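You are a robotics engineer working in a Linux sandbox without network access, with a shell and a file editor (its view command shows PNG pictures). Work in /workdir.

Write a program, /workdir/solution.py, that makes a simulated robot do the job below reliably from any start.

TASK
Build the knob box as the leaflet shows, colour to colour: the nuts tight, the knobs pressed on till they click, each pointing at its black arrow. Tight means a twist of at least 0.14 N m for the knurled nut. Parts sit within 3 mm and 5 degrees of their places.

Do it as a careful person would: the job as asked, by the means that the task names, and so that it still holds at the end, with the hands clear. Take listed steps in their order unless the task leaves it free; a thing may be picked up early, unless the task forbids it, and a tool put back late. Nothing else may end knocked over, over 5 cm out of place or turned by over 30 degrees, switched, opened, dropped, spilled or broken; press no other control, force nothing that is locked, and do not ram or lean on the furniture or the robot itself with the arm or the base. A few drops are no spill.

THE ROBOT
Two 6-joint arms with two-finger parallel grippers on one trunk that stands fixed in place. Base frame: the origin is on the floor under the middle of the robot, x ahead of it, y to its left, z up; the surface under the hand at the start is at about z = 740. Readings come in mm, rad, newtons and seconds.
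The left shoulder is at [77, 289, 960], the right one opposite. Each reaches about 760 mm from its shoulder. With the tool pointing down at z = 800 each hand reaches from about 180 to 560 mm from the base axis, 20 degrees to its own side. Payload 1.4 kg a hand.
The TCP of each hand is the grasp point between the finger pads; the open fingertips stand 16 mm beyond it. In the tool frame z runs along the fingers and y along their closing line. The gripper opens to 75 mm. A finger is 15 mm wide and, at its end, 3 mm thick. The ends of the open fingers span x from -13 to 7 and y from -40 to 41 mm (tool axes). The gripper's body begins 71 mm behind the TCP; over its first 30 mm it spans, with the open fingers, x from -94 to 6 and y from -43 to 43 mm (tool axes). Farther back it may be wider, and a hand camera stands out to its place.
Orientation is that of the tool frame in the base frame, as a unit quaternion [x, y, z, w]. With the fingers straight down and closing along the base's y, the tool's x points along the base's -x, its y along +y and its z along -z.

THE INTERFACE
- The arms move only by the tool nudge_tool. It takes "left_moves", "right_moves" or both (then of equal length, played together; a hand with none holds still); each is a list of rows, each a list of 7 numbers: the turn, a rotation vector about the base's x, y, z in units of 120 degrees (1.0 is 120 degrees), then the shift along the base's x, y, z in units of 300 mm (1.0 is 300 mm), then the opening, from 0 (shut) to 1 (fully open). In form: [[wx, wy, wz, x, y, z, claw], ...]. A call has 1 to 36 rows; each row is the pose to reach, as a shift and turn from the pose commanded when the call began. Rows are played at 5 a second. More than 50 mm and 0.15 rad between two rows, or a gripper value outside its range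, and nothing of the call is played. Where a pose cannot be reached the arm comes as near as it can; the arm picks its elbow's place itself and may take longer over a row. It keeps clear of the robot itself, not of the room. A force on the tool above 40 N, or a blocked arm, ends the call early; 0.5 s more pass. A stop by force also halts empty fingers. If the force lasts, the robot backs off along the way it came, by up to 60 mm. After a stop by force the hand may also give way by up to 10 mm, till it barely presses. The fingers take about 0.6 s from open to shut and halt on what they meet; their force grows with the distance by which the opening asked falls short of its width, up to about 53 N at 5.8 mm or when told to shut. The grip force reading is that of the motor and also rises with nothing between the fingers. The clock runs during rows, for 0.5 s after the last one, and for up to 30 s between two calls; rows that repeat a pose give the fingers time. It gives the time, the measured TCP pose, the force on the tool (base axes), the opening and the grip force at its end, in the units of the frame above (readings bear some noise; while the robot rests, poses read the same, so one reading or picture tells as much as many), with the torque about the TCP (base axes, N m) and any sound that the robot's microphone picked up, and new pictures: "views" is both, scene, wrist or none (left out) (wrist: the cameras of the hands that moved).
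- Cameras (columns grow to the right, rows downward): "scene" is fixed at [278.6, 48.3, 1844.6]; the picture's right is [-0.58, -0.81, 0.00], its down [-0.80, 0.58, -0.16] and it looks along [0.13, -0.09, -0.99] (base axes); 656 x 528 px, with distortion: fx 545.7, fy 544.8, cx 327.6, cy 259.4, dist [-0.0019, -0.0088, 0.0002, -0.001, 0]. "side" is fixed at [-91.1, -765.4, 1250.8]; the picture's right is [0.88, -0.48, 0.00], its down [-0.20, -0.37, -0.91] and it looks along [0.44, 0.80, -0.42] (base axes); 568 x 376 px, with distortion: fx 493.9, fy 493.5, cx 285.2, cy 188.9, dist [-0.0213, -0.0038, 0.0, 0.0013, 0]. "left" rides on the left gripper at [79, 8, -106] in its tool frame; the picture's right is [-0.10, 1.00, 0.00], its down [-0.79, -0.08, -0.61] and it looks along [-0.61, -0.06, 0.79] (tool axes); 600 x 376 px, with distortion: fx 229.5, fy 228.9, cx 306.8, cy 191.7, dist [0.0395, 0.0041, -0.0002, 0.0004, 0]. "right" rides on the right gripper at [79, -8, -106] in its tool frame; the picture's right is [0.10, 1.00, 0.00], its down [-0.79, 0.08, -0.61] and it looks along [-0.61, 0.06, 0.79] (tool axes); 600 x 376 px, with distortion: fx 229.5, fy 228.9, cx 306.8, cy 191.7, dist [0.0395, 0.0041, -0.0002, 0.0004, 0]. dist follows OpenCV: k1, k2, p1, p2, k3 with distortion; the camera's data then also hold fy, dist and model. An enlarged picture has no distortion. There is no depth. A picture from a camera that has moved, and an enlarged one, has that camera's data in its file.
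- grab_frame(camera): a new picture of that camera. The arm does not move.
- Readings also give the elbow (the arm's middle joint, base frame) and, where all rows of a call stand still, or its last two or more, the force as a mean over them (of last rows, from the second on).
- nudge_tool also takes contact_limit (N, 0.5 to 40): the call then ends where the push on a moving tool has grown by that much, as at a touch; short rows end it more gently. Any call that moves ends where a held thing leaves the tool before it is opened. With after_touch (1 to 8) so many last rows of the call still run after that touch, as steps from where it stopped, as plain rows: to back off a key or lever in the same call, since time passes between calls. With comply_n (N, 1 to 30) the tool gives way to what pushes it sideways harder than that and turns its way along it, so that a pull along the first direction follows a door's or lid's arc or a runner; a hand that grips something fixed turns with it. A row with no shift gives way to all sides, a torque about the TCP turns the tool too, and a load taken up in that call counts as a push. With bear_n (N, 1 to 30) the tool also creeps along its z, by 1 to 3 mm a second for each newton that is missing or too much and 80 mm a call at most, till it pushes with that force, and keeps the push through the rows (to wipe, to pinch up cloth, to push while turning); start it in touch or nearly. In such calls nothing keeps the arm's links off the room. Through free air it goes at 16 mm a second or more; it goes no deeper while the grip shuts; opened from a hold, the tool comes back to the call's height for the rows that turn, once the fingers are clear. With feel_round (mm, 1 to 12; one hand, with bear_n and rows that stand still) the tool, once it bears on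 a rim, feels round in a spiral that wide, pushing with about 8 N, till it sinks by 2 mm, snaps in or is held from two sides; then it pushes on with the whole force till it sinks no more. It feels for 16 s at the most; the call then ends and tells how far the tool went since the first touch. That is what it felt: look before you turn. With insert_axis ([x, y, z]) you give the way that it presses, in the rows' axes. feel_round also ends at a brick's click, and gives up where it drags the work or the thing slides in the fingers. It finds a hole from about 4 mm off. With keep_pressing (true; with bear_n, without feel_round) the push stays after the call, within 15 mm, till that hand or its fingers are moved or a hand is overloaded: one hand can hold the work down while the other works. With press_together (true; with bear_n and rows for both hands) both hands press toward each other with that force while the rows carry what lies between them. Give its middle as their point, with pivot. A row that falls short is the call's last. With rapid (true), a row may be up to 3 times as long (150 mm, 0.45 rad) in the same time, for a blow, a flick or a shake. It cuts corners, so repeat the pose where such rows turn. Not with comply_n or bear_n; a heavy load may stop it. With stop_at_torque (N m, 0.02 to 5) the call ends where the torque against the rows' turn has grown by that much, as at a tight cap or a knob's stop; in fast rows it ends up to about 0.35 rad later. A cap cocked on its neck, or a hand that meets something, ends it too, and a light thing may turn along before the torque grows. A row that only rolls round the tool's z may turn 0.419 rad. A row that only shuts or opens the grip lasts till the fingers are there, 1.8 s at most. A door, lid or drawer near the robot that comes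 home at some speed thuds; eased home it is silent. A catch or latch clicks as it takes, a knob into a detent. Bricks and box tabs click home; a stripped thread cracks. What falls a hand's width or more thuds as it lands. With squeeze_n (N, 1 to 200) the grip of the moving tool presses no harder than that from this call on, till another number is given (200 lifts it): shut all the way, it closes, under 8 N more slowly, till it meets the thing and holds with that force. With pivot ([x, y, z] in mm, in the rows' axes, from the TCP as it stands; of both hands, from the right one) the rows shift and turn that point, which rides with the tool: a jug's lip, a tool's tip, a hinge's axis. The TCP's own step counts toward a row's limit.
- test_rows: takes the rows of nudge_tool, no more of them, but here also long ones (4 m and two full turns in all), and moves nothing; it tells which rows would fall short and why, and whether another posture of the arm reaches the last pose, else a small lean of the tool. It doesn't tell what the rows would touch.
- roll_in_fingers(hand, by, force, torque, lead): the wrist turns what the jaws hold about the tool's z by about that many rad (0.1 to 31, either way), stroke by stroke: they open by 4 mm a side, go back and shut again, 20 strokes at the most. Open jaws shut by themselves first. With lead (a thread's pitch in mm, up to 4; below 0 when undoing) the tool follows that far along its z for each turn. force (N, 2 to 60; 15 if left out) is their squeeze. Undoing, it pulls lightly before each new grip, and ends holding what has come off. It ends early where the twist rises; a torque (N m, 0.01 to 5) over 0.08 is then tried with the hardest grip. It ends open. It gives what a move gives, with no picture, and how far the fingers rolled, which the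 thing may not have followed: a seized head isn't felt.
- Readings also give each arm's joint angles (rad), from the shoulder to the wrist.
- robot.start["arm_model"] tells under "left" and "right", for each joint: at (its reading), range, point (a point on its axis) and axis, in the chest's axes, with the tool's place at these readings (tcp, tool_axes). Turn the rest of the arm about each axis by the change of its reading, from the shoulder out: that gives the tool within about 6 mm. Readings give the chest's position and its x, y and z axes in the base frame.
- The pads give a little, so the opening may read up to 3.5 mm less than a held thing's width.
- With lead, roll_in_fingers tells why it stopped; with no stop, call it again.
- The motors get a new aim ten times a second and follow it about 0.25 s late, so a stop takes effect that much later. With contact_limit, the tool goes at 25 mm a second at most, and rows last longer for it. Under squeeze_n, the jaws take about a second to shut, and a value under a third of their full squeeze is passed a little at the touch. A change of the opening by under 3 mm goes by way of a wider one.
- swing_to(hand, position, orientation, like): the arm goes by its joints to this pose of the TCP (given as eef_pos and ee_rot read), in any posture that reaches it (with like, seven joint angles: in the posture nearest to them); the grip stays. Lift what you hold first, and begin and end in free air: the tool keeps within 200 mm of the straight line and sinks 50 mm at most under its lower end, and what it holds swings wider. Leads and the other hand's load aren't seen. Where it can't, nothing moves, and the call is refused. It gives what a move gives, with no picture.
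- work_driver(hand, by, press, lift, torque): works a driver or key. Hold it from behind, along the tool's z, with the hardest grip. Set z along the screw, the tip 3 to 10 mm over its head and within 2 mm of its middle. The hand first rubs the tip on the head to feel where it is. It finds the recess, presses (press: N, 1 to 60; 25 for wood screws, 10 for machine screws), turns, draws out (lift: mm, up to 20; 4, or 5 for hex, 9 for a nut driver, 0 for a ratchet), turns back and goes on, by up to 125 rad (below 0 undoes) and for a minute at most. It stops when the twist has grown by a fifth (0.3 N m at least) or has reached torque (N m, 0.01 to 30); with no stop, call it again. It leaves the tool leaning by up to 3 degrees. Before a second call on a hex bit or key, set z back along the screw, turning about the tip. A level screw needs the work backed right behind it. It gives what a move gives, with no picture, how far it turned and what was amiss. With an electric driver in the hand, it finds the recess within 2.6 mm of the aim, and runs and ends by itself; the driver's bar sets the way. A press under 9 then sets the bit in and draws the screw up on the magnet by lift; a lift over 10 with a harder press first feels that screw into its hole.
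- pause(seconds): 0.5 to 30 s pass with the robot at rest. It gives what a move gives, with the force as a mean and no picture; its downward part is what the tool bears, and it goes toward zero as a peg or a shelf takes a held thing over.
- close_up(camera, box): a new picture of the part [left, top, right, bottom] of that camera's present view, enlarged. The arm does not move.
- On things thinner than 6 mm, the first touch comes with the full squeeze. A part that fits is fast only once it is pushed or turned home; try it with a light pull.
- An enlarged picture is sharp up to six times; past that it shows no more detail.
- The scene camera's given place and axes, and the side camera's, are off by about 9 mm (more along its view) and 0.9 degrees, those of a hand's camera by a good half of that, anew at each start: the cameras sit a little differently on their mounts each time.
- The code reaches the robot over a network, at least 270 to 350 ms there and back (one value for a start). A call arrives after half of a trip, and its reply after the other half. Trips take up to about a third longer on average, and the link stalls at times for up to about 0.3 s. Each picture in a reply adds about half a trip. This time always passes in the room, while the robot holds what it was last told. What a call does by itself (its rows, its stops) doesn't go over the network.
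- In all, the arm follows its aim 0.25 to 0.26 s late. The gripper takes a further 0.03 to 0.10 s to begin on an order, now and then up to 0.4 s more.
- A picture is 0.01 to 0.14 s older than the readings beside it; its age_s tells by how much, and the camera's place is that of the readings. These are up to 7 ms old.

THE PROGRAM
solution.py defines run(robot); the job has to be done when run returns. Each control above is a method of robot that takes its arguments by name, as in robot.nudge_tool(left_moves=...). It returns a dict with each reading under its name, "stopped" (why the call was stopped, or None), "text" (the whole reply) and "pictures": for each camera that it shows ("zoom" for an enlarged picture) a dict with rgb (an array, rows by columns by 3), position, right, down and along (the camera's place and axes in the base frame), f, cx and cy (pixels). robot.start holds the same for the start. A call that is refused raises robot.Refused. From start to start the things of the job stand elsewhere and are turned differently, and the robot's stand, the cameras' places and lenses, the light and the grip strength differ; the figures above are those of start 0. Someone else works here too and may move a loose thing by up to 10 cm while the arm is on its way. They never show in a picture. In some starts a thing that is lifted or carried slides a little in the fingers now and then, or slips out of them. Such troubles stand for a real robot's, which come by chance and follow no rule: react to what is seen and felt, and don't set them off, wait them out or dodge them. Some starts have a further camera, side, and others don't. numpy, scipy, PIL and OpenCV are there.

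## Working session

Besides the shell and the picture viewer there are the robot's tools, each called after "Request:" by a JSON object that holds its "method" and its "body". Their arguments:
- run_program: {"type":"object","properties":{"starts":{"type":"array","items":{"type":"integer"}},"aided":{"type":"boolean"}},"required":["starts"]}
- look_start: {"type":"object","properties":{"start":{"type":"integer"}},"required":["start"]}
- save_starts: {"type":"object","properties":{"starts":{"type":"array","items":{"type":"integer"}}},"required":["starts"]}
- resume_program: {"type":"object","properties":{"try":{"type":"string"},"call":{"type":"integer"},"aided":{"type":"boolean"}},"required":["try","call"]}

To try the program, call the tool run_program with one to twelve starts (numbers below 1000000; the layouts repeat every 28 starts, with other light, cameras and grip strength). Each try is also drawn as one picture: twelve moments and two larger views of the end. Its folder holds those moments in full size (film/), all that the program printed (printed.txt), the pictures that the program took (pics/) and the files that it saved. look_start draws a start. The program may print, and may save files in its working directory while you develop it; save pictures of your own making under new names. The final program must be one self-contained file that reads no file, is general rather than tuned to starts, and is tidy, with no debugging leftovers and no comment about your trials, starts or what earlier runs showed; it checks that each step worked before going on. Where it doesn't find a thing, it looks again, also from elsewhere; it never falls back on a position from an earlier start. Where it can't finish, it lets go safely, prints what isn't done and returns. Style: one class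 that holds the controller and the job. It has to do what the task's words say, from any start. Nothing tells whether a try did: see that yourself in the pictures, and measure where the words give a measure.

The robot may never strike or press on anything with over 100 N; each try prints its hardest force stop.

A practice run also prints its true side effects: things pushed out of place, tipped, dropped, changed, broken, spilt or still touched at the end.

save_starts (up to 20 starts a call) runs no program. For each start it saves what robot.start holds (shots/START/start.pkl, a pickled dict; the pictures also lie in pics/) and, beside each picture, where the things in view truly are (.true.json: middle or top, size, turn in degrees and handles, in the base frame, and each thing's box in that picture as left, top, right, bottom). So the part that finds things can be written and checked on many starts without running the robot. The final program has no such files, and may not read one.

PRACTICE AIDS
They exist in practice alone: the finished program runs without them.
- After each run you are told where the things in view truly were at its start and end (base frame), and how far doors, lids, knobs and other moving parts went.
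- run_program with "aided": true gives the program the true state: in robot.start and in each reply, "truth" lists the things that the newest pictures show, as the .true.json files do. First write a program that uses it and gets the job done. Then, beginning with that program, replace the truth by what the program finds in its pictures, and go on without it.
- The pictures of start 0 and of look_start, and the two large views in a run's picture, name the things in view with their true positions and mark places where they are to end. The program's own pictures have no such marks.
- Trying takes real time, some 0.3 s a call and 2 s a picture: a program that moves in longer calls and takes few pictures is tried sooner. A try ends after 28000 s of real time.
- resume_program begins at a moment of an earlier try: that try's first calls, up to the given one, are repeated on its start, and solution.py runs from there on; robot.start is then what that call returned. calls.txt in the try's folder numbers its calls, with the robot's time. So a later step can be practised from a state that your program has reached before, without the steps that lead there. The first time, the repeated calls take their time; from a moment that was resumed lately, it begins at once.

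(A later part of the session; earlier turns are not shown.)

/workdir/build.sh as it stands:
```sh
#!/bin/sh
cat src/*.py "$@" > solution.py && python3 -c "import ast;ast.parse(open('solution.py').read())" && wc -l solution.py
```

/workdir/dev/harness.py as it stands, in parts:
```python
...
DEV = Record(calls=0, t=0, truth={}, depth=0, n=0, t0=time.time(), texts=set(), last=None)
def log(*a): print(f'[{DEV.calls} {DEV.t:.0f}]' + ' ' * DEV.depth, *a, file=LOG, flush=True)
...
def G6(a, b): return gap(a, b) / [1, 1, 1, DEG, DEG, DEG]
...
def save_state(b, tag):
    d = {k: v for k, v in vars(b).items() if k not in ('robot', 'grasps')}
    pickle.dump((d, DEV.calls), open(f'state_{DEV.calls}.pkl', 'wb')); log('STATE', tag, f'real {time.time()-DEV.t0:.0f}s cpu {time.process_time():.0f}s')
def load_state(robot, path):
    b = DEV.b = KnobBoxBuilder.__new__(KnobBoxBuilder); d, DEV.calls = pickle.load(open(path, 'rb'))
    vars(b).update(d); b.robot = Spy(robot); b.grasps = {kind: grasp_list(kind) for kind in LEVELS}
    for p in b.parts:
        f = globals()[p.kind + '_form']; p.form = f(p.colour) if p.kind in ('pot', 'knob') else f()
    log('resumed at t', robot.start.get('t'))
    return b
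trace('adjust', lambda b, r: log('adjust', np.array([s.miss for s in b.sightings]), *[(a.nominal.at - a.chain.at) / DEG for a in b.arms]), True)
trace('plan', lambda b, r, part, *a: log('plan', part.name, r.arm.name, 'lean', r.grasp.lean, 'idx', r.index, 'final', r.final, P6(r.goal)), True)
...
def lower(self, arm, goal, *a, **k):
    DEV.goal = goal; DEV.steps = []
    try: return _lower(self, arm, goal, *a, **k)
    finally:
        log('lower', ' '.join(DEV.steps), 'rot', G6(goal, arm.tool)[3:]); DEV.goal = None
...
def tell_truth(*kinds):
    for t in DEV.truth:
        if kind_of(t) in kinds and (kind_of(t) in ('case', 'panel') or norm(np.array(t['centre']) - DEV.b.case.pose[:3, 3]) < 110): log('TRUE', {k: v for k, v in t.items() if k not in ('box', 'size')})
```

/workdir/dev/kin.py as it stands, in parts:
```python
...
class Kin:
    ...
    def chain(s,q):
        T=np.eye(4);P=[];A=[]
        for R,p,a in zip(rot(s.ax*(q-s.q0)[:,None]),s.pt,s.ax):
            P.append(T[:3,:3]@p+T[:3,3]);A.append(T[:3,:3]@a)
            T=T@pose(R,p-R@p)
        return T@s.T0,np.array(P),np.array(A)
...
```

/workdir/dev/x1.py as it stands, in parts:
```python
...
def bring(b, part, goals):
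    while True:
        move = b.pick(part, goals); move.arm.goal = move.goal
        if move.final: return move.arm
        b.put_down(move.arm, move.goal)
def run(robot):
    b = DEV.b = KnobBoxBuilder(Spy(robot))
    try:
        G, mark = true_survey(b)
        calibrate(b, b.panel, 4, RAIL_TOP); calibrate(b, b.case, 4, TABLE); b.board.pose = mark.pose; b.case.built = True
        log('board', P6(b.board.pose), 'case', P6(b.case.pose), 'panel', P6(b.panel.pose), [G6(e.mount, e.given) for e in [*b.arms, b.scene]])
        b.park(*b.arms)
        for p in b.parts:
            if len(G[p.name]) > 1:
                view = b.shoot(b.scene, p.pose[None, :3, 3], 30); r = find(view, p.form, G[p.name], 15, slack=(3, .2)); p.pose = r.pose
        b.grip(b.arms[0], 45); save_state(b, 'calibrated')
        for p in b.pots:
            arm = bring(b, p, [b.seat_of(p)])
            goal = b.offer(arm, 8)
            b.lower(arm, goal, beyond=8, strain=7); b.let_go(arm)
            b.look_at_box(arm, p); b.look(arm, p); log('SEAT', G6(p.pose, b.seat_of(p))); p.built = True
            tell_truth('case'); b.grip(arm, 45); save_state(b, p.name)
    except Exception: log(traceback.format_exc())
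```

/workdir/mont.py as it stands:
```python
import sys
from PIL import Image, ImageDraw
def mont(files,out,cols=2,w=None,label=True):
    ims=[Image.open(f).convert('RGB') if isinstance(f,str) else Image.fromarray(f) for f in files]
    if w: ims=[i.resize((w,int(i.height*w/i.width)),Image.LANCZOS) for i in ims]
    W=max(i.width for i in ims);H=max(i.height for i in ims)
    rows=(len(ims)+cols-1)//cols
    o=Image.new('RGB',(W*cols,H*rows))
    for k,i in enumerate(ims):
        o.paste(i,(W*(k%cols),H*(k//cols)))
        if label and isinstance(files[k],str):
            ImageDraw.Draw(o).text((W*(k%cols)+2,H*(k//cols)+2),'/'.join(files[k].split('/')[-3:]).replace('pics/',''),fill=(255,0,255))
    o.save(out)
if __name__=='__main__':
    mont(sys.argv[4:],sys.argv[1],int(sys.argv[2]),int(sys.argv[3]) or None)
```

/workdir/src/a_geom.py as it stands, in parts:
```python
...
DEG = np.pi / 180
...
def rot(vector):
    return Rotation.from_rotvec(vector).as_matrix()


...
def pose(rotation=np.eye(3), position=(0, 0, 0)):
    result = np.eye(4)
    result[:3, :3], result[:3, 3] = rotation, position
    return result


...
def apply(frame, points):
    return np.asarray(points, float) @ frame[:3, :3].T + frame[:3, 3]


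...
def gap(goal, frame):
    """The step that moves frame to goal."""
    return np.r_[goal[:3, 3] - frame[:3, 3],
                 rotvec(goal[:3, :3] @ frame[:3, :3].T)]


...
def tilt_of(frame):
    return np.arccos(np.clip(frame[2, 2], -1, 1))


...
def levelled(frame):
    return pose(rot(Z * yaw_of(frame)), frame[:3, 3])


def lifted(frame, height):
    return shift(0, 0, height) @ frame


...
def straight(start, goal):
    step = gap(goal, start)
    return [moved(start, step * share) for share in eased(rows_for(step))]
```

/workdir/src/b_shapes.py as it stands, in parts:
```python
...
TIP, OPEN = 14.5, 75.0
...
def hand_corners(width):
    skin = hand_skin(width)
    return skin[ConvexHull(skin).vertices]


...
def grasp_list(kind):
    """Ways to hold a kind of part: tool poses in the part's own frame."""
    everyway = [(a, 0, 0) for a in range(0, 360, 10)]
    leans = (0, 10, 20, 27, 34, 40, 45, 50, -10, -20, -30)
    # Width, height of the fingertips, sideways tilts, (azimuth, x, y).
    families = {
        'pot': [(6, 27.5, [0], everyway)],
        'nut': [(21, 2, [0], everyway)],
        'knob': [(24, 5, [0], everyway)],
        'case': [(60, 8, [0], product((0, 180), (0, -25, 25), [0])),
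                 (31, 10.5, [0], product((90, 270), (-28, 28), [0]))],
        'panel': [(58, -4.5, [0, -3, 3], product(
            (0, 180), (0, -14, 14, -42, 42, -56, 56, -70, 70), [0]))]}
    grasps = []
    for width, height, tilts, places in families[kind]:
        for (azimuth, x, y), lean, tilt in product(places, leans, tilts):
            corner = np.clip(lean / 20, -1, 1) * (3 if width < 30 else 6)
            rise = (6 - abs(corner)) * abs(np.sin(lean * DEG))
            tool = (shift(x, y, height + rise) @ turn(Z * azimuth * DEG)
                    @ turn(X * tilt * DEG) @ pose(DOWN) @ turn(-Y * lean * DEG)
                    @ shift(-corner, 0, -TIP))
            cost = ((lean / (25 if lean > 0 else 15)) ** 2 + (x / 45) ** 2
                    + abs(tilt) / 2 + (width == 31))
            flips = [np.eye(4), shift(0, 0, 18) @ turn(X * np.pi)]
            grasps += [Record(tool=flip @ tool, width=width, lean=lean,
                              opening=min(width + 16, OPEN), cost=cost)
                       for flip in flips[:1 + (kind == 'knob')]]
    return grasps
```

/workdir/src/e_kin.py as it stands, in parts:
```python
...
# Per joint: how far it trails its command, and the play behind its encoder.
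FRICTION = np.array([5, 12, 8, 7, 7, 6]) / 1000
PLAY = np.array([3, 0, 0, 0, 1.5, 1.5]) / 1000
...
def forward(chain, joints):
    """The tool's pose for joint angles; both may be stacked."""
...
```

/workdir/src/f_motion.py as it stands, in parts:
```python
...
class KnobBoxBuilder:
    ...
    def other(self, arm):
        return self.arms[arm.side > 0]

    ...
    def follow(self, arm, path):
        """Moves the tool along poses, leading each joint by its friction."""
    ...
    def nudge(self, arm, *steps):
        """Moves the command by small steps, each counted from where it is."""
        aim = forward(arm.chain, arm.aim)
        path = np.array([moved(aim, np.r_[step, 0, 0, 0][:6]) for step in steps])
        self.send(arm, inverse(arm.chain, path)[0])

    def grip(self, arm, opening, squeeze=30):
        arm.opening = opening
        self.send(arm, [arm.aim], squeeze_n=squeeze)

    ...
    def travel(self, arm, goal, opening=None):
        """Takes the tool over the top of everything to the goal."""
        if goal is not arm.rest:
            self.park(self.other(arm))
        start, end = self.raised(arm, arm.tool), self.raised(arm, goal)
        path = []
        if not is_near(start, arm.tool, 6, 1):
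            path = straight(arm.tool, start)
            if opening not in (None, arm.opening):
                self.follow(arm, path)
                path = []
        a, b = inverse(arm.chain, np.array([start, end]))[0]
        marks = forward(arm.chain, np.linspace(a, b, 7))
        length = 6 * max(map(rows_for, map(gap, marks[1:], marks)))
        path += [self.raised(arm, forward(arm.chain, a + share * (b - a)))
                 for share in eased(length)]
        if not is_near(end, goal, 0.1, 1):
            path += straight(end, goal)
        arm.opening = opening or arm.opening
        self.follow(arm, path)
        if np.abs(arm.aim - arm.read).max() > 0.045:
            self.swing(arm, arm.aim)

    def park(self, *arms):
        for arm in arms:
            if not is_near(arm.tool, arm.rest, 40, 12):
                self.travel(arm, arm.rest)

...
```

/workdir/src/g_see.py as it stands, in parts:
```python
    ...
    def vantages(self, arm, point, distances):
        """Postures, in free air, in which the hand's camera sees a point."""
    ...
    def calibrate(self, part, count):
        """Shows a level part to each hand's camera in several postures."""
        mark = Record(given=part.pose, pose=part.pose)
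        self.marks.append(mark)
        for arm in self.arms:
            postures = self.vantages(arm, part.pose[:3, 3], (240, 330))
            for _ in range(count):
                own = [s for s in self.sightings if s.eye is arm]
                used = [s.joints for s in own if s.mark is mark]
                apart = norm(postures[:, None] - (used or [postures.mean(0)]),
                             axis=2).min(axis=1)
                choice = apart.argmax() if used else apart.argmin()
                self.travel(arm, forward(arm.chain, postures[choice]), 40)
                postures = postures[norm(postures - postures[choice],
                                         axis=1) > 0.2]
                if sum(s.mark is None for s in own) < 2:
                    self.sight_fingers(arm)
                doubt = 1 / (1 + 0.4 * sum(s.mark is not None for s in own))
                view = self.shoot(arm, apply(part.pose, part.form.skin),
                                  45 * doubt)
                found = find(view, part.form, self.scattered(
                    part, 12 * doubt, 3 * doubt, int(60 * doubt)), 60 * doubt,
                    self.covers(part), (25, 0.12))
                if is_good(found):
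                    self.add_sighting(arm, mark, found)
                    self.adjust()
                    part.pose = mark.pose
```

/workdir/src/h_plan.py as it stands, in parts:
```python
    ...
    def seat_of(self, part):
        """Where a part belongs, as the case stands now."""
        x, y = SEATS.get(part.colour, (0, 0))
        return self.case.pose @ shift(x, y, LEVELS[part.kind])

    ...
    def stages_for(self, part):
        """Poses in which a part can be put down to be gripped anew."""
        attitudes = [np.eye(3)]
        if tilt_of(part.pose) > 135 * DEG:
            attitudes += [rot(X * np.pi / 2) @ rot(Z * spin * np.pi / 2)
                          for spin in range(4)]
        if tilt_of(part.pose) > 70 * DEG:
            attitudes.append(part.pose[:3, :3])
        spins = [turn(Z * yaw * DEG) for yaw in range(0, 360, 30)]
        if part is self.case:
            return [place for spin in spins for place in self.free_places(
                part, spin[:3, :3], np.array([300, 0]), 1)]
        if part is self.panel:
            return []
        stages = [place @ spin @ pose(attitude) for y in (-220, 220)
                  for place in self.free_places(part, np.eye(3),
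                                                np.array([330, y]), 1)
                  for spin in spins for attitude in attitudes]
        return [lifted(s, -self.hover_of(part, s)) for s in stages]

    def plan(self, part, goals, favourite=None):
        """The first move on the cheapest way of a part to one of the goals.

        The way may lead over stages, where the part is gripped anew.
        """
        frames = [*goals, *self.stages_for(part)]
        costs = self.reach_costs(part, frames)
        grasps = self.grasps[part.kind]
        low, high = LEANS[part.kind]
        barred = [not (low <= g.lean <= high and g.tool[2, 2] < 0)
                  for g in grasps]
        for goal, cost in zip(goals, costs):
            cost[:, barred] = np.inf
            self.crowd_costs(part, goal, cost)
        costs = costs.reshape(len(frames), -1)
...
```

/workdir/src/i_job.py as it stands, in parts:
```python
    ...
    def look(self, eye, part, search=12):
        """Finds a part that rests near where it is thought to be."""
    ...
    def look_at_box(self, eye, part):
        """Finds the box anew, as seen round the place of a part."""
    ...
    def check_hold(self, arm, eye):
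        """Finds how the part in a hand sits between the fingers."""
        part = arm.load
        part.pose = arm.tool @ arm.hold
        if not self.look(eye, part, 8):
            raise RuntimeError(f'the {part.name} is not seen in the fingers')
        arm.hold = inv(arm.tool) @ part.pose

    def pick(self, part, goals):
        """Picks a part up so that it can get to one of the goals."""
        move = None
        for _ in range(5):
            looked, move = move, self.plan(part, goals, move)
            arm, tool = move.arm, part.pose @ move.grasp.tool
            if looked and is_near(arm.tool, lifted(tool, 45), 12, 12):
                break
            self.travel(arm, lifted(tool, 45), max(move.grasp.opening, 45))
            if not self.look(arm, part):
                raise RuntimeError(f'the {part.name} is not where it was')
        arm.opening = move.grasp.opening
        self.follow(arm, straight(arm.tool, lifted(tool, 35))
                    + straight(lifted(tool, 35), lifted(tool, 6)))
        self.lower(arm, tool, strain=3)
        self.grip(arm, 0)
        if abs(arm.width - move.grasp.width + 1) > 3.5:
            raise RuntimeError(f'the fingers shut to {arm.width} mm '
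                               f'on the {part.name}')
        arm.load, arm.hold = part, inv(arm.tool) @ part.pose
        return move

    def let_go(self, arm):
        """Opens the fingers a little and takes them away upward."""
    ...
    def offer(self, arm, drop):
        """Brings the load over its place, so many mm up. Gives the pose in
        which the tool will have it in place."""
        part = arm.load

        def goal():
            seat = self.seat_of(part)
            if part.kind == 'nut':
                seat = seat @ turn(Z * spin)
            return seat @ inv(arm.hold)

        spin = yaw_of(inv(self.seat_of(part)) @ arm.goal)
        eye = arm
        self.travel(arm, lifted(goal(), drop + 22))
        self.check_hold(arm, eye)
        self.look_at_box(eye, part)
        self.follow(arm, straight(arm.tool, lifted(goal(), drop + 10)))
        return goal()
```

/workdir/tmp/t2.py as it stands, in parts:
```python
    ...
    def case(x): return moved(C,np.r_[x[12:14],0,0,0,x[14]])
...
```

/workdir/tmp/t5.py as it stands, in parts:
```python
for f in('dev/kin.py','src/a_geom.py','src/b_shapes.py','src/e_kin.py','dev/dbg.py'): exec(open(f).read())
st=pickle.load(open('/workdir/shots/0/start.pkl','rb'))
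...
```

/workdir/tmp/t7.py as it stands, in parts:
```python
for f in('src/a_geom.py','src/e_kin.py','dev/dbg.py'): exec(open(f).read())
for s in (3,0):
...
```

```bash
cd /workdir && ./lg 011
```

```text
[3 3] find 0003_001 board s0.96 m0.86 n280 d [-9.2 0.7 -7.4 0.4 0.7 -0.2] [545.8 -34.3 732.6] yaw-90.2 tilt0.8 0.8s
[3 3] adjust [0.4] [0. 0. 0. 0. 0. 0.] [0. 0. 0. 0. 0. 0.]
[4 3] find 0004_002 panel s0.92 m1.04 n550 d [-0.5 -4.5 -0.8 -0.4 -0. -0.3] [542.5 -39.5 756.2] yaw-90.3 tilt0.4 0.2s
[4 3] calibrate panel 4
[5 9] travel left [471.4 17. 908.5] miss [0.6 1.4 -1.2 -0.1 -0.4 -0.1]
[6 9] find 0006_003 None s0.96 m0.66 n184 d [-2.2 -0.4 7.3 -0.2 0.3 -0.3] [468.5 15.3 917.] yaw-47.5 tilt148.6 0.1s
[7 9] find 0007_004 panel s0.41 m0.66 n550 d [5.4 -18.3 22.9 -2.8 -3.5 -0.7] [547.6 -57.5 779.9] yaw-91.0 tilt4.5 3.4s
[8 15] travel left [482.4 16.7 898.7] miss [0.2 -0.8 0.3 -0.2 -0.1 -0.3]
[9 15] find 0009_005 None s0.95 m0.64 n184 d [-1.5 0.2 7.5 -0.3 0.2 -0.3] [480.7 17.7 905.9] yaw-67.2 tilt147.0 0.1s
[10 15] find 0010_006 panel s0.89 m1.07 n550 d [4. -13.6 26.5 -3.6 -2.8 0.1] [546.3 -52.8 783.5] yaw-90.2 tilt4.5 2.4s
[10 15] adjust [0.4 0.2 0.3 0.3] [-0. 0.1 1.1 3. 1.3 -0.3] [0. 0. 0. 0. 0. 0.]
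[11 23] travel left [403.5 38.5 853.7] miss [-1. 0.4 1. -0.1 -0.4 -0.]
[12 23] find 0012_007 panel s0.85 m1.05 n541 d [-1.6 2.9 3.9 -0.1 -0.1 0.6] [528. -29.3 760.9] yaw-88.9 tilt0.2 2.7s
[12 23] adjust [0.4 0.2 0.2 1.7 2.] [-0. 0.4 0.5 3.7 0.7 -0.9] [0. 0. 0. 0. 0. 0.]
[13 34] travel left [428.6 10.9 844.4] miss [1.8 -0.2 0.7 0.1 -0.4 0.]
[14 34] find 0014_008 panel s0.88 m0.96 n442 d [-0.4 0.1 -0.4 0.1 -0. 0.2] [526.6 -33.7 756.6] yaw-90.0 tilt0.1 2.0s
[14 34] adjust [0.4 0.2 0.2 1.9 1.8 0.5] [-0. 0.5 0.4 3.8 0.7 -0.8] [0. 0. 0. 0. 0. 0.]
[15 42] travel left [210. 330. 960.] miss [0. -1.1 0. -0.1 -0. -0.2]
[16 46] travel right [458.5 -56.5 899.6] miss [3.5 -3.5 0.4 0.2 -0.4 0.2]
[17 46] find 0017_009 None s0.95 m0.62 n184 d [2.6 -2.3 0. -0. 0.1 -0.1] [457.6 -55.4 899.2] yaw17.2 tilt151.0 0.1s
[18 46] find 0018_010 panel s0.92 m1.11 n540 d [19. 0.5 4.3 -0.3 -1.1 0.8] [546.5 -33.3 761.4] yaw-89.3 tilt1.1 3.5s
[18 46] adjust [0.4 0.2 0.2 1.9 1.8 0.5 0.2 0.] [-1. 0.6 0.3 3.8 0.7 -0.8] [0.6 -0.1 0.5 0.5 -0.6 0.8]
[19 55] travel right [369.9 -69.5 893.5] miss [0.7 -0.4 -0.2 0.2 0. -0.3]
[20 55] find 0020_011 None s0.93 m0.64 n184 d [0.1 -0. -0.1 0. -0. 0.] [369.3 -69.1 893.7] yaw103.4 tilt131.0 0.1s
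[21 55] find 0021_012 panel s0.86 m0.99 n526 d [1.4 -1. 1.9 0.2 -0.3 -0.2] [534.8 -26.9 758.9] yaw-89.2 tilt0.3 1.5s
[21 55] adjust [0.4 0.2 0.2 1.9 1.8 0.5 0.3 0.7 0.3 0.7] [-1. 0.7 0.1 3.9 0.8 -0.7] [0.5 0.1 0.3 0.7 -0.8 0.6]
[22 66] travel right [425.9 -126.7 870.6] miss [1.1 1.7 2. 0.1 -0.6 0.2]
[23 66] find 0023_013 panel s0.89 m0.96 n490 d [1. -0.9 0.6 -0.1 -0.2 -0.1] [534.7 -27.4 757.6] yaw-89.0 tilt0.1 0.9s
[23 66] adjust [0.4 0.2 0.2 1.9 1.8 0.5 0.3 0.9 0.3 0.5 0.6] [-0.8 0.8 -0. 3.9 0.8 -0.6] [0.5 -0.1 0.5 0.7 -0.8 0.6]
[24 71] travel right [519.7 -134.8 926.1] miss [0.6 1.8 -0.5 0. -0.2 0.]
[25 71] find 0025_014 panel s0.95 m1.02 n482 d [2.7 0.3 0.1 0.4 -0.3 0.1] [536. -27.4 757.2] yaw-88.9 tilt0.5 0.7s
[25 71] adjust [0.4 0.2 0.2 1.9 1.8 0.6 0.4 1.6 0.4 0.8 0.8 1.5] [-0.8 0.6 0.1 3.9 0.8 -0.7] [0.7 -0.2 0.5 1. -0.7 0.9]
[25 71] adjust [1. 0.2 0.2 2. 1.9 0.6 0.4 1.6 0.4 1. 0.8 1.6 0.6] [-0.7 0.9 -0.2 3.8 0.7 -0.8] [0.4 -0.4 0.7 0.9 -0.6 0.9]
[26 78] travel right [210. -330. 960.] miss [0.9 0. -0.5 0.1 0.4 -0.1]
[27 78] find 0027_015 case s0.90 m1.23 n1014 d [-10.4 1.8 -1.8 -0.4 0.4 0.9] [331.6 -23.2 738.7] yaw-89.1 tilt0.5 0.5s
[27 78] calibrate case 4
[28 83] travel left [295.8 -1. 901.1] miss [-0.4 -3.8 0.7 -0.3 -0.3 -0.2]
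[29 83] find 0029_016 case s0.80 m1.15 n923 d [0.2 -1.6 2. -0.6 1.5 -0.5] [331.6 -24.3 742.] yaw-89.6 tilt1.6 1.7s
[29 83] adjust [1. 0.3 0.3 2. 2.5 1.1 0.4 1.6 0.3 0.8 0.8 1.6 0.8 4.8] [-0.5 1. -0.3 3.8 1.1 -0.7] [0.4 -0.4 0.7 0.9 -0.7 0.9]
[30 90] travel left [299.4 79.5 869.7] miss [-1.1 -0.4 -0.6 -0.2 0.2 -0.4]
[31 90] find 0031_017 case s0.79 m1.11 n934 d [0.1 -0.9 0.6 0.2 -0. 0.4] [333. -23. 740.7] yaw-89.1 tilt0.2 0.9s
[31 90] adjust [1. 0.5 0.5 2.2 2.2 1. 0.4 1.6 0.3 0.9 0.8 1.7 0.7 5.6 1.] [-0.6 1. -0.1 3.7 1. -0.8] [0.4 -0.4 0.7 0.9 -0.6 0.9]
[32 100] travel left [279. 58.9 873.6] miss [-0.5 -0.6 -1.6 -0.1 0.5 -0.2]
[33 100] find 0033_018 case s0.80 m1.17 n917 d [-0.3 -0.3 0.7 -0.1 0.4 -0.] [332.2 -23.3 740.8] yaw-89.2 tilt0.5 1.4s
[33 100] adjust [1. 0.6 0.6 2.4 2.2 1.2 0.4 1.6 0.4 0.9 0.8 1.6 0.8 5.3 1.1 1.3] [-0.6 1. -0. 3.6 1. -0.8] [0.4 -0.4 0.7 0.9 -0.7 0.9]
[34 105] travel left [330.4 -44.4 896.4] miss [0.9 0.3 -0.1 -0.1 -0.2 0.2]
[35 105] find 0035_019 case s0.82 m1.14 n981 d [-1.9 0.6 0.7 -0. 0.9 -0.6] [330.7 -22. 740.9] yaw-89.8 tilt1.0 0.8s
[35 105] adjust [1. 0.7 0.7 2.6 2.3 1.3 0.4 1.6 0.3 0.9 0.9 1.7 0.7 4.8 1.6 1.3 3.8] [-0.5 1.1 -0.2 3.6 1. -0.7] [0.3 -0.4 0.8 0.9 -0.7 0.8]
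[36 112] travel left [210. 330. 960.] miss [-1.3 0.3 -0.2 -0.2 0.2 -0.1]
[37 115] travel right [299.9 -55.7 927.] miss [-0.4 0.5 -0.2 0.1 -0.5 -0.4]
[38 115] find 0038_020 case s0.84 m1.21 n930 d [1. 0.1 -0.3 0.2 0.7 0.3] [333.6 -23.6 740.] yaw-89.0 tilt0.9 1.5s
[38 115] adjust [1. 0.7 0.7 2.6 2.5 1.4 0.5 1.8 0.4 1. 1.2 1.3 0.7 4.8 1.4 1.2 3.9 2.2] [-0.7 1.1 -0.2 3.6 1.1 -0.7] [0.5 -0.2 0.5 1. -0.6 0.9]
[39 123] travel right [268.5 33.8 923.9] miss [1.7 1. 0.6 -0. -0.4 -0.1]
[40 123] find 0040_021 case s0.83 m1.21 n986 d [-0.6 -0.6 1.5 -0.4 0.7 0.2] [333.3 -23.1 741.7] yaw-88.9 tilt1.0 1.4s
[40 123] adjust [1. 0.7 0.7 2.5 2.4 1.4 0.4 1.6 0.5 1.4 1. 1.9 0.7 4.6 1.7 0.9 3.9 2.2 3.2] [-0.8 1. -0. 3.5 1. -0.8] [0.6 -0.2 0.6 0.8 -0.5 1.]
[41 133] travel right [279.4 -157.3 881.8] miss [-0.3 -0.5 -1.1 0.1 0.1 0.1]
[42 133] find 0042_022 case s0.80 m1.11 n906 d [-1.4 1.1 -3.9 0. 0.4 -0.2] [332.7 -20.6 736.4] yaw-89.2 tilt0.8 0.5s
[42 133] adjust [1. 0.8 0.8 2.6 2.2 1.4 0.4 1.4 0.4 1.6 0.9 2.5 0.8 4.8 2.5 1.2 4.1 2.2 3.1 2.9] [-1.1 0.8 0.2 3.5 0.9 -0.9] [0.7 0.2 0.1 0.8 -0.6 0.9]
[43 142] travel right [275.1 -135.5 904.9] miss [0.4 0. 1.7 -0.3 -0.8 -0.2]
[44 142] find 0044_023 case s0.83 m1.22 n963 d [-2. -0.6 -1. -0.1 0.4 0.1] [332.8 -19.9 739.1] yaw-88.8 tilt0.8 0.9s
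[44 142] adjust [1. 0.7 0.7 2.6 2.2 1.4 0.5 1.4 0.5 1.7 0.9 2.5 0.8 4.8 2.3 1. 4.1 2.3 2.9 3.3 1.5] [-1.1 0.9 0.2 3.5 0.9 -0.9] [0.7 0.1 0.1 0.8 -0.6 0.9]
[44 142] adjust [1.1 0.7 0.7 2.2 2.5 1.6 0.4 1.9 0.5 1.8 0.8 2.3 1.4 5. 2.3 0.9 4.2 2.4 2.9 3.4 1.3 1.4] [-1.2 0.9 0.1 3.6 0.8 -1.] [0.7 0.3 -0.1 0.9 -0.6 0.9]
[44 142] board [548.2 -26.1 739.9] yaw-89.1 tilt0.1 case [334.4 -19.7 740.] yaw-88.9 tilt0.4 panel [533.2 -30. 757.] yaw-89.4 tilt0.1 [array([2.9, 1. , 7. , -0.5, -0.2, -0.]), array([1.1, 3.2, -0.3, -0. , -0.2, -0.1]), array([-10.4, 6. , 4.9, -0.2, -0.3, 1.1])
[45 150] travel right [210. -330. 960.] miss [1.7 1.4 -0.6 0.1 0.1 0.]
[46 150] find 0046_024 green pot s0.86 m1.05 n298 d [6.7 6.3 -6.7 0.5 -51.7 2.4] [385.1 213.7 742.1] yaw112.4 tilt25.7 0.1s
[47 150] find 0047_025 green knob s0.82 m1.06 n205 d [2.9 6.6 0.7 -0.3 -52.2 0.8] [392.8 -207.4 745.7] yaw95.6 tilt25.2 0.1s
[48 153] grip left (45,) 45.0 F [0.7 -0.1 0.1]
[48 153] STATE calibrated real 191s cpu 49s
[48 153] pick red pot 
[48 153] plan red pot left lean 40 idx 38 final False [310. 220. 740.] yaw-90.0 tilt0.0
[49 157] travel left [639.8 78.8 836.5] miss [-1.3 1.2 -3.2 0.5 0.2 -0.3]
[50 157] find 0050_026 red pot s0.83 m1.07 n274 d [-7.2 14.6 -3.6 0.3 0.2 1.9] [638.7 89.8 745.4] yaw-58.1 tilt0.4 0.1s
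[50 157] plan red pot left lean 34 idx 48 final True [335.8 64.4 748.8] yaw-88.9 tilt0.4
[51 160] travel left [633.5 91.3 833.3] miss [-0.1 1. -0.7 0.1 0.3 -0.1]
[52 160] find 0052_027 red pot s0.85 m1.08 n283 d [0.5 -1. -0.5 0.1 0.1 -0.] [639.2 88.8 744.9] yaw-58.1 tilt0.5 0.1s
[52 160] plan red pot left lean 34 idx 48 final True [335.8 64.4 748.8] yaw-88.9 tilt0.4
[55 165] lower (-0.1 -1.0 z3.2 F1) (-1.0 1.1 z-6.1 F0) rot [-0.2 -0.3 0.]
[56 167] grip left (0,) 7.5 F [-0.1 0.3 0.7]
[56 167] offer left 8
[57 171] travel left [329.4 70.1 811.4] miss [2.1 -0.5 2.2 -0.5 -0.4 0.4]
[58 171] find 0058_028 red pot s0.70 m0.79 n204 d [-1.7 -0. 0.9 0.1 -0.4 0.] [331.7 65.1 777.5] yaw-89.2 tilt0.6 0.1s
[59 171] find 0059_029 case s0.72 m1.01 n755 d [-0.8 -1.9 0.3 -0.2 0.2 -0.2] [333.6 -21.5 740.2] yaw-89.0 tilt0.6 0.4s
[69 184] lower (-2.7 4.4 z8.7 F1) (-1.7 2.9 z5.4 F2) (0.2 1.3 z2.7 F2) (0.8 0.1 z-0.3 F1) (0.6 -0.3 z-0.7 F3) (0.4 -0.7 z-1.1 F8) (1.2 0.2 z-1.4 F14) (1.0 -0.2 z-1.8 F16) (0.1 -0.9 z-2.3 F20) rot [0.5 0.2 -0.2]
[71 187] grip left (25.5,) 25.5 F [-0.2 0.1 1.3]
[73 188] find 0073_030 case s0.73 m1.00 n754 d [1.1 -0.3 -0.3 -0. -0.2 0.] [334.7 -21.9 739.9] yaw-89.0 tilt0.5 0.4s
[74 188] find 0074_031 red pot s0.82 m0.89 n245 d [0.6 1.3 0.8 0.6 -0.9 -0.3] [336.3 63.2 749.] yaw-89.3 tilt0.6 0.1s
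[74 188] SEAT [0. 1. 0.5 -0. -0.9 -0.3]
[74 188] TRUE {'name': 'knob box case', 'centre': [342.0, -25.0, 752.0], 'yaw': -90.0, 'tilt': 0, 'foot_top_z': [740.0, 763.0]}
[75 191] grip left (45,) 45.3 F [-0.1 -0. -1.7]
[75 191] STATE red pot real 242s cpu 51s
[75 191] pick yellow pot 
[75 191] plan yellow pot left lean 20 idx 145 final True [337.3 6.2 748.7] yaw-89.0 tilt0.5
[76 195] travel left [592.5 219.9 837.2] miss [1.5 1.4 3. -0.1 -0.3 0.3]
[77 195] find 0077_032 yellow pot s0.24 m0.21 n281 d [-9. 11.4 1.7 -1.3 -4.6 2.1] [585.3 230.1 750.7] yaw-160.9 tilt4.8 0.1s
[77 195] ERR pick the yellow pot is not where it was
[77 195] Traceback (most recent call last):
 File "solution.py", line 1420, in run
 arm = bring(b, p, [b.seat_of(p)])
 File "solution.py", line 1405, in bring
 move = b.pick(part, goals); move.arm.goal = move.goal
 File "solution.py", line 1337, in g
 try: r = f(self, *a, **k)
 ~^^^^^^^^^^^^^^^
 File "solution.py", line 1236, in pick
 raise RuntimeError(f'the {part.name} is not where it was')
RuntimeError: the yellow pot is not where it was
```

```bash
cd /workdir && cat > ed.py <<'E'
def sub(path, *pairs):
    s = open('/workdir/' + path).read()
    for a, b in zip(pairs[::2], pairs[1::2]):
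        assert s.count(a) == 1, (path, s.count(a), a)
        s = s.replace(a, b)
    open('/workdir/' + path, 'w').write(s)
def method(path, name, text):
    """Replaces (or with text '' removes) a def by name."""
    import re
    s = open('/workdir/' + path).read()
    m = re.search(r'^( *)def ' + name + r'\(', s, re.M); assert m, name
    ind = len(m.group(1)); e = re.compile(r'\n+(?= {0,%d}\S)' % ind).search(s, m.end())
    end = e.start() + 1 if e else len(s)
    if not text and e: end = e.end()
    open('/workdir/' + path, 'w').write(s[:m.start()] + text.lstrip('\n') + s[end:])
E
python3 - <<'E'
from ed import *
sub('src/b_shapes.py',"'pot': [(6, 27.5, [0], everyway)]","'pot': [(9, 17, [0], everyway)]")
sub('src/e_kin.py',"[5, 12, 8, 7, 7, 6]","[3.5, 12, 8, 7, 7, 6]")
sub('src/f_motion.py',"""        if goal is not arm.rest:
            self.park(self.other(arm))
""","")
method('src/f_motion.py','lower','''
    def lower(self, arm, goal, entry=0.0, beyond=0.0, strain=5.0):
        """Steps down to the goal, steering sideways by the readings.

        The steps are short from a little over the height `entry` on. The
        tool goes up to `beyond` mm past the goal, and stops once it is held
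        up by `strain` mm. Gives the tool's height over the goal.
        """
        level = arm.tool[2, 3]
        while arm.tool[2, 3] - level < strain:
            miss = gap(goal, arm.tool)
            if miss[2] > beyond - 1.5:
                break
            step = np.clip(miss * (0.8, 0.8, 0, 0.4, 0.4, 0.6), -4, 4)
            step[2] = -np.clip((-miss[2] - entry) / 3.5, 3, 8)
            level += step[2]
            self.nudge(arm, step)
        return arm.tool[2, 3] - goal[2, 3]
''')
sub('src/g_see.py',"""            postures = self.vantages(arm, part""","""            self.park(self.other(arm))
            postures = self.vantages(arm, part""")
sub('src/i_job.py',"""            self.travel(arm, lifted(tool, 45), max""","""            self.park(self.other(arm))
            self.travel(arm, lifted(tool, 45), max""",
"""lifted(tool, 6)))
        self.lower(arm, tool, strain=3)
""","""tool))
        self.lower(arm, tool, strain=4)
""",
"""        eye = arm
        self.travel(arm, lifted(goal(), drop + 22))
        self.check_hold(arm, eye)
        self.look_at_box(eye, part)
        self.follow(arm, straight(arm.tool, lifted(goal(), drop + 10)))
        return goal()
""","""        if part is self.panel:
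            eye = self.other(arm)
            self.watch(eye, lifted(goal(), drop + 22))
            self.look_at_box(eye, part)
            self.travel(arm, lifted(goal(), drop + 22))
            self.check_hold(arm, eye)
        else:
            self.travel(arm, lifted(goal(), drop + 22))
            self.check_hold(arm, arm)
            self.look_at_box(arm, part)
        return goal()

    def watch(self, arm, worker):
        \"\"\"Turns a hand's camera on the box, clear of the other's tool.\"\"\"
        point = self.case.pose[:3, 3] + (0, 50 * arm.side, 35)
        postures = self.vantages(arm, point, (280, 360))
        corners = hand_corners(OPEN)
        rooms = [norm(apply(tool, corners)[:, None] - apply(worker, corners),
                      axis=2).min() for tool in forward(arm.chain, postures)]
        merit = np.minimum(rooms, 110) - 30 * np.abs(postures[:, 5])
        self.travel(arm, forward(arm.chain, postures[merit.argmax()]), OPEN)
""")
sub('dev/harness.py',"DEV.goal = goal; DEV.steps = []","DEV.goal = goal; DEV.steps = [str(G6(arm.tool, goal)[:3])]",
"log('adjust', np.array([s.miss for s in b.sightings]), *[(a.nominal.at - a.chain.at) / DEG for a in b.arms])","log('adjust %.1f max %.1f' % (b.sightings[-1].miss, max(s.miss for s in b.sightings)))")
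s=open('dev/x1.py').read();open('dev/common.py','w').write(s[:s.index('def run(')])
E
cat > dev/x2.py <<'E'
def run(robot):
    b = load_state(robot, '/workdir/runs/011_start3/state_75.pkl')
    C = levelled(b.board.pose) @ inv(pose(rot(-Z*90*DEG), (555, -35, 740)))
    for p in b.parts:
        if not p.built and p is not b.panel and tilt_of(p.pose) < .1: p.pose = C @ p.pose
    try:
        for p in b.pots[1:]:
            arm = bring(b, p, [b.seat_of(p)])
            goal = b.offer(arm, 6)
            b.lower(arm, goal, 6, beyond=8, strain=5); b.let_go(arm)
            b.look_at_box(arm, p); b.look(arm, p); log('SEAT', G6(p.pose, b.seat_of(p))); p.built = True
            tell_truth('case'); b.grip(arm, 45); save_state(b, p.name)
        p = b.panel
        arm = bring(b, p, [b.seat_of(p)]); eye = b.other(arm)
        goal = b.offer(arm, 26)
        b.lower(arm, goal, 26, beyond=3, strain=7); b.look(eye, p, 50); log('SEAT', G6(p.pose, b.seat_of(p))); b.let_go(arm)
        p.pose = b.seat_of(p); b.look(eye, p); log('SEAT', G6(p.pose, b.seat_of(p))); p.built = True
        tell_truth('case', 'panel', 'pot'); b.park(eye); save_state(b, p.name)
    except Exception: log(traceback.format_exc())
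E
./build.sh dev/harness.py dev/common.py dev/x2.py
```

```text
1441 solution.py
```

Request:
{"method": "resume_program", "body": {"try": "011_start3", "call": 75, "aided": true}}

```text
start 3: the program ran to its end; ended at 352 s after 100 calls; force stops 0; side effects: none; picture: runs/012_start3/film.png
truly, at the start (base frame, mm): knob box case middle [342.0, -25.0, 752.0], turned -90.0 degrees; red potentiometer middle [642.0, 73.0, 769.0], turned -60.0 degrees; yellow potentiometer middle [593.0, 223.0, 769.0], turned -163.0 degrees; green potentiometer middle [391.0, 209.0, 765.0], turned 110.0 degrees; blue potentiometer middle [602.0, 280.0, 769.0], turned 44.0 degrees; front panel middle [543.0, -35.0, 758.0], turned -90.0 degrees; knurled nut middle [450.0, 208.0, 753.0], turned 33.0 degrees; red knob middle [524.0, -288.0, 758.0], turned -121.0 degrees; knurled nut middle [526.0, 294.0, 753.0], turned 37.0 degrees; yellow knob middle [313.0, -181.0, 749.0], turned -134.0 degrees; knurled nut middle [466.0, -325.0, 753.0], turned 87.0 degrees; green knob middle [394.0, -214.0, 753.0], turned 95.0 degrees; knurled nut middle [519.0, -352.0, 753.0], turned 59.0 degrees; blue knob middle [503.0, -197.0, 758.0], turned -110.0 degrees; knob project board middle [555.0, -35.0, 748.0], turned -90.0 degrees
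truly, at the end (base frame, mm): knob box case middle [342.0, -25.0, 752.0], turned -90.0 degrees; red potentiometer middle [340.0, 59.0, 768.0], turned -91.0 degrees; yellow potentiometer middle [340.0, 3.0, 768.0], turned -91.0 degrees; green potentiometer middle [341.0, -53.0, 768.0], turned -90.0 degrees; blue potentiometer middle [341.0, -109.0, 768.0], turned -91.0 degrees; front panel middle [342.0, -26.0, 765.0], turned -90.0 degrees; knurled nut middle [450.0, 208.0, 753.0], turned 33.0 degrees; red knob middle [524.0, -288.0, 758.0], turned -121.0 degrees; knurled nut middle [526.0, 294.0, 753.0], turned 37.0 degrees; yellow knob middle [313.0, -181.0, 749.0], turned -134.0 degrees; knurled nut middle [466.0, -325.0, 753.0], turned 87.0 degrees; green knob middle [394.0, -214.0, 753.0], turned 95.0 degrees; knurled nut middle [519.0, -352.0, 753.0], turned 59.0 degrees; blue knob middle [503.0, -197.0, 758.0], turned -110.0 degrees; knob project board middle [555.0, -35.0, 748.0], turned -90.0 degrees
```

```bash
cd /workdir && ls runs | tail -2; ./lg 012 420
```

```text
011_start3
012_start3
[75 191] resumed at t 191.0
[75 191] pick yellow pot 
[75 191] plan yellow pot left lean 0 idx 44 final True [337.3 6.2 748.7] yaw-89.0 tilt0.5
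[76 196] travel left [583.4 228.2 825.4] miss [3.8 -0.8 8.5 -0.2 -1.1 -0.1]
[77 196] find 0077_001 yellow pot s0.80 m1.04 n287 d [-1.3 3.5 -4.1 0.3 0.9 -0.1] [582. 231.7 744.8] yaw-162.2 tilt0.9 0.1s
[77 196] plan yellow pot left lean 0 idx 44 final True [337.3 6.2 748.7] yaw-89.0 tilt0.5
[78 199] lower [-2.6 0.6 -1.2] rot [-0.3 -0.3 0.1]
[79 201] grip left (0,) 7.2 F [0.1 -0.4 1.8]
[79 201] offer left 6
[80 206] travel left [337.1 5.5 806.7] miss [2.7 3. 0.5 0.3 -0.3 -0.2]
[81 206] find 0081_002 yellow pot s0.88 m0.84 n191 d [-0.1 -1.4 -0.4 -0.4 -0.2 -0.1] [334.3 1.7 775.8] yaw-88.8 tilt1.2 0.2s
[82 206] find 0082_003 case s0.81 m0.91 n587 d [-2.9 -0.4 0.6 -0.4 0.7 -0.4] [331.9 -22.2 740.5] yaw-89.4 tilt1.3 0.7s
[92 218] lower [-0.7 -4. 26.7] (-1.2 -1.2 z21.0 F0) (-1.4 -1.5 z16.8 F0) (-1.1 -0.5 z13.6 F1) (1.2 1.7 z9.9 F0) (0.9 1.8 z7.3 F0) (0.4 1.2 z3.9 F0) (0.5 -0.3 z1.2 F-0) (0.8 -0.1 z-0.2 F2) (0.7 -0.2 z-0.5 F5) (0.7 -0.4 z-0.7 F5) rot [0.1 0.1 0.1]
[94 221] grip left (25.2,) 25.2 F [-1.2 2. 0.]
[96 222] find 0096_004 case s0.77 m0.77 n483 d [0.2 1.5 0.7 0. 0.1 -0.1] [332.1 -20.7 741.1] yaw-89.5 tilt1.4 0.6s
[97 222] find 0097_005 yellow pot s0.82 m0.99 n255 d [0.2 1.9 -0. 0.8 -0. -0.1] [335.2 7.5 749.2] yaw-89.8 tilt0.9 0.1s
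[97 222] SEAT [0.2 0.1 -0.5 0.8 -0.3 -0.3]
[97 222] TRUE {'name': 'knob box case', 'centre': [342.0, -25.0, 752.0], 'yaw': -90.0, 'tilt': 0, 'foot_top_z': [740.0, 763.0]}
[98 226] grip left (45,) 45.3 F [0.7 -0.3 -1.]
[98 226] STATE yellow pot real 221s cpu 3s
[98 226] pick green pot 
[98 226] plan green pot left lean 0 idx 341 final True [335.5 -48.6 750.4] yaw-89.5 tilt1.4
[99 232] travel left [371.5 213.5 815.5] miss [0.5 -0.5 1.2 -0.2 0. 0.]
[100 232] find 0100_006 green pot s0.82 m1.03 n272 d [-3.4 2.7 -0.4 0.5 0.8 0.1] [381.7 216.4 741.7] yaw112.4 tilt24.9 0.1s
[100 232] plan green pot left lean 0 idx 341 final True [335.5 -48.6 750.4] yaw-89.5 tilt1.4
[101 235] lower [-1.5 1.8 -1.3] rot [-0.2 -0.4 -0.1]
[102 236] grip left (0,) 7.2 F [-0.6 -0.4 3.1]
[102 236] offer left 6
[104 246] travel left [336.3 -48.8 809.3] miss [1.5 -0.7 0.6 0. -0.4 0.1]
[105 246] find 0105_007 green pot s0.80 m0.70 n153 d [0.7 0.2 0.3 0.1 0.8 -0.6] [334.6 -47.7 778.1] yaw-90.1 tilt2.4 0.1s
[106 246] find 0106_008 case s0.80 m0.91 n602 d [1.2 -1.8 0.1 0.2 -0.8 0.3] [333.3 -22.5 741.2] yaw-89.2 tilt0.6 0.5s
[116 258] lower [-1.1 2.7 27.7] (-1.7 -2.5 z21.5 F0) (-1.7 -0.5 z16.4 F1) (0.3 0.6 z13.3 F1) (-0.5 1.1 z7.9 F0) (-0.8 1.9 z5.2 F1) (0.9 0.2 z3.9 F0) (-0.3 -0.7 z0.5 F0) (0.8 -0.3 z-0.4 F2) (0.2 -0.7 z-0.2 F5) (-0.2 -0.8 z-0.4 F6) rot [0. 0.2 -0.2]
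[118 260] grip left (25.2,) 25.2 F [-0.8 1.4 0.3]
[120 262] find 0120_009 case s0.78 m0.88 n535 d [0.6 0.8 1.6 0.2 -0. -0.2] [333.9 -21.7 742.8] yaw-89.4 tilt0.4 0.5s
[121 262] find 0121_010 green pot s0.81 m0.92 n242 d [0.3 0.8 -0. 0.1 0.7 -0.2] [337.3 -50.1 751.1] yaw-89.4 tilt0.9 0.1s
[121 262] SEAT [0.1 -0.5 -0.9 -0.1 0.5 0.]
[121 262] TRUE {'name': 'knob box case', 'centre': [342.0, -25.0, 752.0], 'yaw': -90.0, 'tilt': 0, 'foot_top_z': [740.0, 763.0]}
[122 265] grip left (45,) 45.3 F [-0.2 0.3 -0.9]
[122 265] STATE green pot real 277s cpu 5s
[122 265] pick blue pot 
[122 265] plan blue pot left lean 20 idx 376 final True [337.8 -105.6 752.1] yaw-89.4 tilt0.4
[123 272] travel left [584.9 291.9 826.6] miss [-0.4 -2.7 2.6 -0.1 -0.1 -0.2]
[124 272] find 0124_011 blue pot s0.83 m1.06 n270 d [-3.2 6.3 -5.3 0.7 0.6 -0.1] [583.7 299.1 743.6] yaw44.8 tilt1.0 0.1s
[124 272] plan blue pot left lean 20 idx 376 final True [337.8 -105.6 752.1] yaw-89.4 tilt0.4
[125 275] lower [0.1 0.3 1.] rot [-0.1 0. -0.1]
[126 277] grip left (0,) 7.2 F [-1.6 -0.2 1.8]
[126 277] offer left 6
[127 284] travel left [338.6 -103.9 811.7] miss [-1.6 -0.8 1.5 -0.2 -0. 0.4]
[128 284] find 0128_012 blue pot s0.84 m0.88 n185 d [0.2 0.4 -0.5 -0.3 0.1 -0.2] [339.5 -104.3 778.1] yaw-90.1 tilt0.6 0.2s
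[129 284] find 0129_013 case s0.74 m0.72 n280 d [1.6 -1.2 -1.8 -0.6 -0.4 0.2] [335.5 -22.9 741.] yaw-89.2 tilt0.8 0.3s
[139 296] lower [0.1 2.1 26.9] (0.5 -0.6 z22.2 F1) (-0.6 -0.3 z16.4 F1) (-1.2 -1.5 z13.7 F-0) (-2.6 -0.9 z10.3 F-1) (-2.2 -0.6 z7.9 F-0) (-1.2 -0.2 z4.1 F1) (-1.8 -1.4 z3.1 F1) (-1.0 -0.2 z-0.9 F0) (-0.9 -0.3 z-1.1 F3) (-1.0 -0.2 z-1.4 F2) rot [0. -0.1 -0.1]
[141 298] grip left (25.2,) 25.2 F [0.5 -0.7 0.3]
[143 300] find 0143_014 case s0.71 m0.65 n238 d [-0.2 -0.3 0. -0.5 0.2 0.1] [335.3 -23.2 741.1] yaw-89.1 tilt1.4 0.2s
[144 300] find 0144_015 blue pot s0.80 m0.98 n250 d [0.5 0.4 0.9 -0.5 0.8 -1.1] [339.8 -107.1 751.9] yaw-90.3 tilt1.8 0.1s
[144 300] SEAT [0.1 -0.2 -0.1 -0.2 0.7 -1.2]
[144 300] TRUE {'name': 'knob box case', 'centre': [342.0, -25.0, 752.0], 'yaw': -90.0, 'tilt': 0, 'foot_top_z': [740.0, 763.0]}
[145 303] grip left (45,) 45.3 F [0.7 -0.7 -0.9]
[145 303] STATE blue pot real 329s cpu 7s
[145 303] pick panel 
[145 303] plan panel right lean 27 idx 966 final True [335.4 -22.7 764.3] yaw-89.1 tilt1.4
[146 308] travel left [210. 330. 960.] miss [-0.1 -1. -1. 0. 0.3 0.3]
[147 313] travel right [533.4 -45.2 813.2] miss [-1. 0.6 -2.4 -0.1 0.4 0.1]
[148 313] find 0148_016 panel s0.94 m0.98 n432 d [2.9 4.9 -0. 0.4 -0.2 0.2] [536.1 -25.1 757.] yaw-89.1 tilt0.4 0.3s
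[148 313] plan panel right lean 27 idx 966 final True [335.4 -22.7 764.3] yaw-89.1 tilt1.4
[150 318] lower [0.6 1.1 1.8] (0.0 0.9 z-2.0 F2) rot [-0.1 0.3 -0.2]
[151 319] grip right (0,) 57.6 F [-0.4 -1. 3.2]
[151 319] offer right 26
[152 322] travel left [322.5 192.7 959.1] miss [1.1 -3.1 3.4 -0.4 -0.2 -0.2]
[153 322] find 0153_017 case s0.71 m0.69 n566 d [-3.3 4.4 -4.6 1.2 0.4 -0.] [332. -18.9 736.4] yaw-89.1 tilt0.6 0.5s
[154 327] travel right [331.6 -32.9 816.9] miss [2.8 2.9 3. 0.8 -0.4 0.3]
[155 327] find 0155_018 panel s0.88 m0.97 n550 d [-2.8 0.8 -2.3 -0.5 0.3 -0.1] [326.7 -21. 802.3] yaw-89.5 tilt2.0 0.4s
[169 343] lower [-5.5 -2. 42.9] (-3.1 -1.1 z36.3 F0) (-2.9 -1.3 z32.1 F-0) (0.3 2.0 z29.0 F-1) (0.3 1.2 z26.0 F0) (0.5 0.5 z25.3 F-0) (0.7 -0.2 z22.1 F1) (0.6 -0.3 z18.8 F-1) (-0.6 -0.1 z16.4 F-1) (-1.2 0.2 z12.2 F0) (-0.3 -0.0 z9.9 F-1) (-0.2 0.1 z9.4 F2) (-0.2 0.2 z9.1 F3) (-0.4 0.6 z8.9 F7) (-0.0 0.2 z8.8 F8) rot [-0.2 -0. 0.]
[170 343] find 0170_019 panel s0.73 m0.85 n537 d [1.1 12.2 -24.6 3.5 -2.4 1.3] [327.8 -8.8 777.7] yaw-88.2 tilt2.3 0.5s
[170 343] SEAT [-4.5 10. 18. 2.2 -1.7 0.9]
[172 346] grip right (75.0,) 74.4 F [-0.1 0.5 0.8]
[174 348] find 0174_020 panel s0.85 m0.89 n492 d [-0.2 0.4 1. 0.1 -0.4 0.1] [332.1 -18.4 760.7] yaw-89.0 tilt0.2 0.4s
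[174 348] SEAT [-0.2 0.4 1. 0.1 -0.4 0.1]
[174 348] TRUE {'name': 'knob box case', 'centre': [342.0, -25.0, 752.0], 'yaw': -90.0, 'tilt': 0, 'foot_top_z': [740.0, 763.0]}
[174 348] TRUE {'name': 'red potentiometer', 'centre': [340.0, 59.0, 768.0], 'yaw': -91.0, 'tilt': 0, 'foot_top_z': [748.0, 788.0]}
[174 348] TRUE {'name': 'yellow potentiometer', 'centre': [340.0, 3.0, 768.0], 'yaw': -91.0, 'tilt': 0, 'foot_top_z': [748.0, 788.0]}
[174 348] TRUE {'name': 'green potentiometer', 'centre': [341.0, -53.0, 768.0], 'yaw': -90.0, 'tilt': 0, 'foot_top_z': [748.0, 788.0]}
[174 348] TRUE {'name': 'blue potentiometer', 'centre': [341.0, -109.0, 768.0], 'yaw': -91.0, 'tilt': 0, 'foot_top_z': [748.0, 788.0]}
[174 348] TRUE {'name': 'front panel', 'centre': [342.0, -26.0, 765.0], 'yaw': -90.0, 'tilt': 0, 'foot_top_z': [763.0, 766.0]}
[175 352] travel left [210. 330. 960.] miss [0.5 -1.7 -1.2 -0.1 0.3 0.4]
[175 352] STATE panel real 397s cpu 11s
```

```bash
cd /workdir && head -3 runs/012_start3/calls.txt; tail -2 runs/012_start3/calls.txt; cd runs/012_start3/ov && python3 /workdir/mont.py /workdir/tmp/a.png 3 520 0081*.jpg 0129*.jpg 0148*.jpg 0153*.jpg 0155*.jpg 0174*.jpg
```

```text
1 1.3 s swing_to
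2 2.8 s swing_to
3 3.2 s close_up
174 348.4 s close_up
175 351.5 s nudge_tool
```

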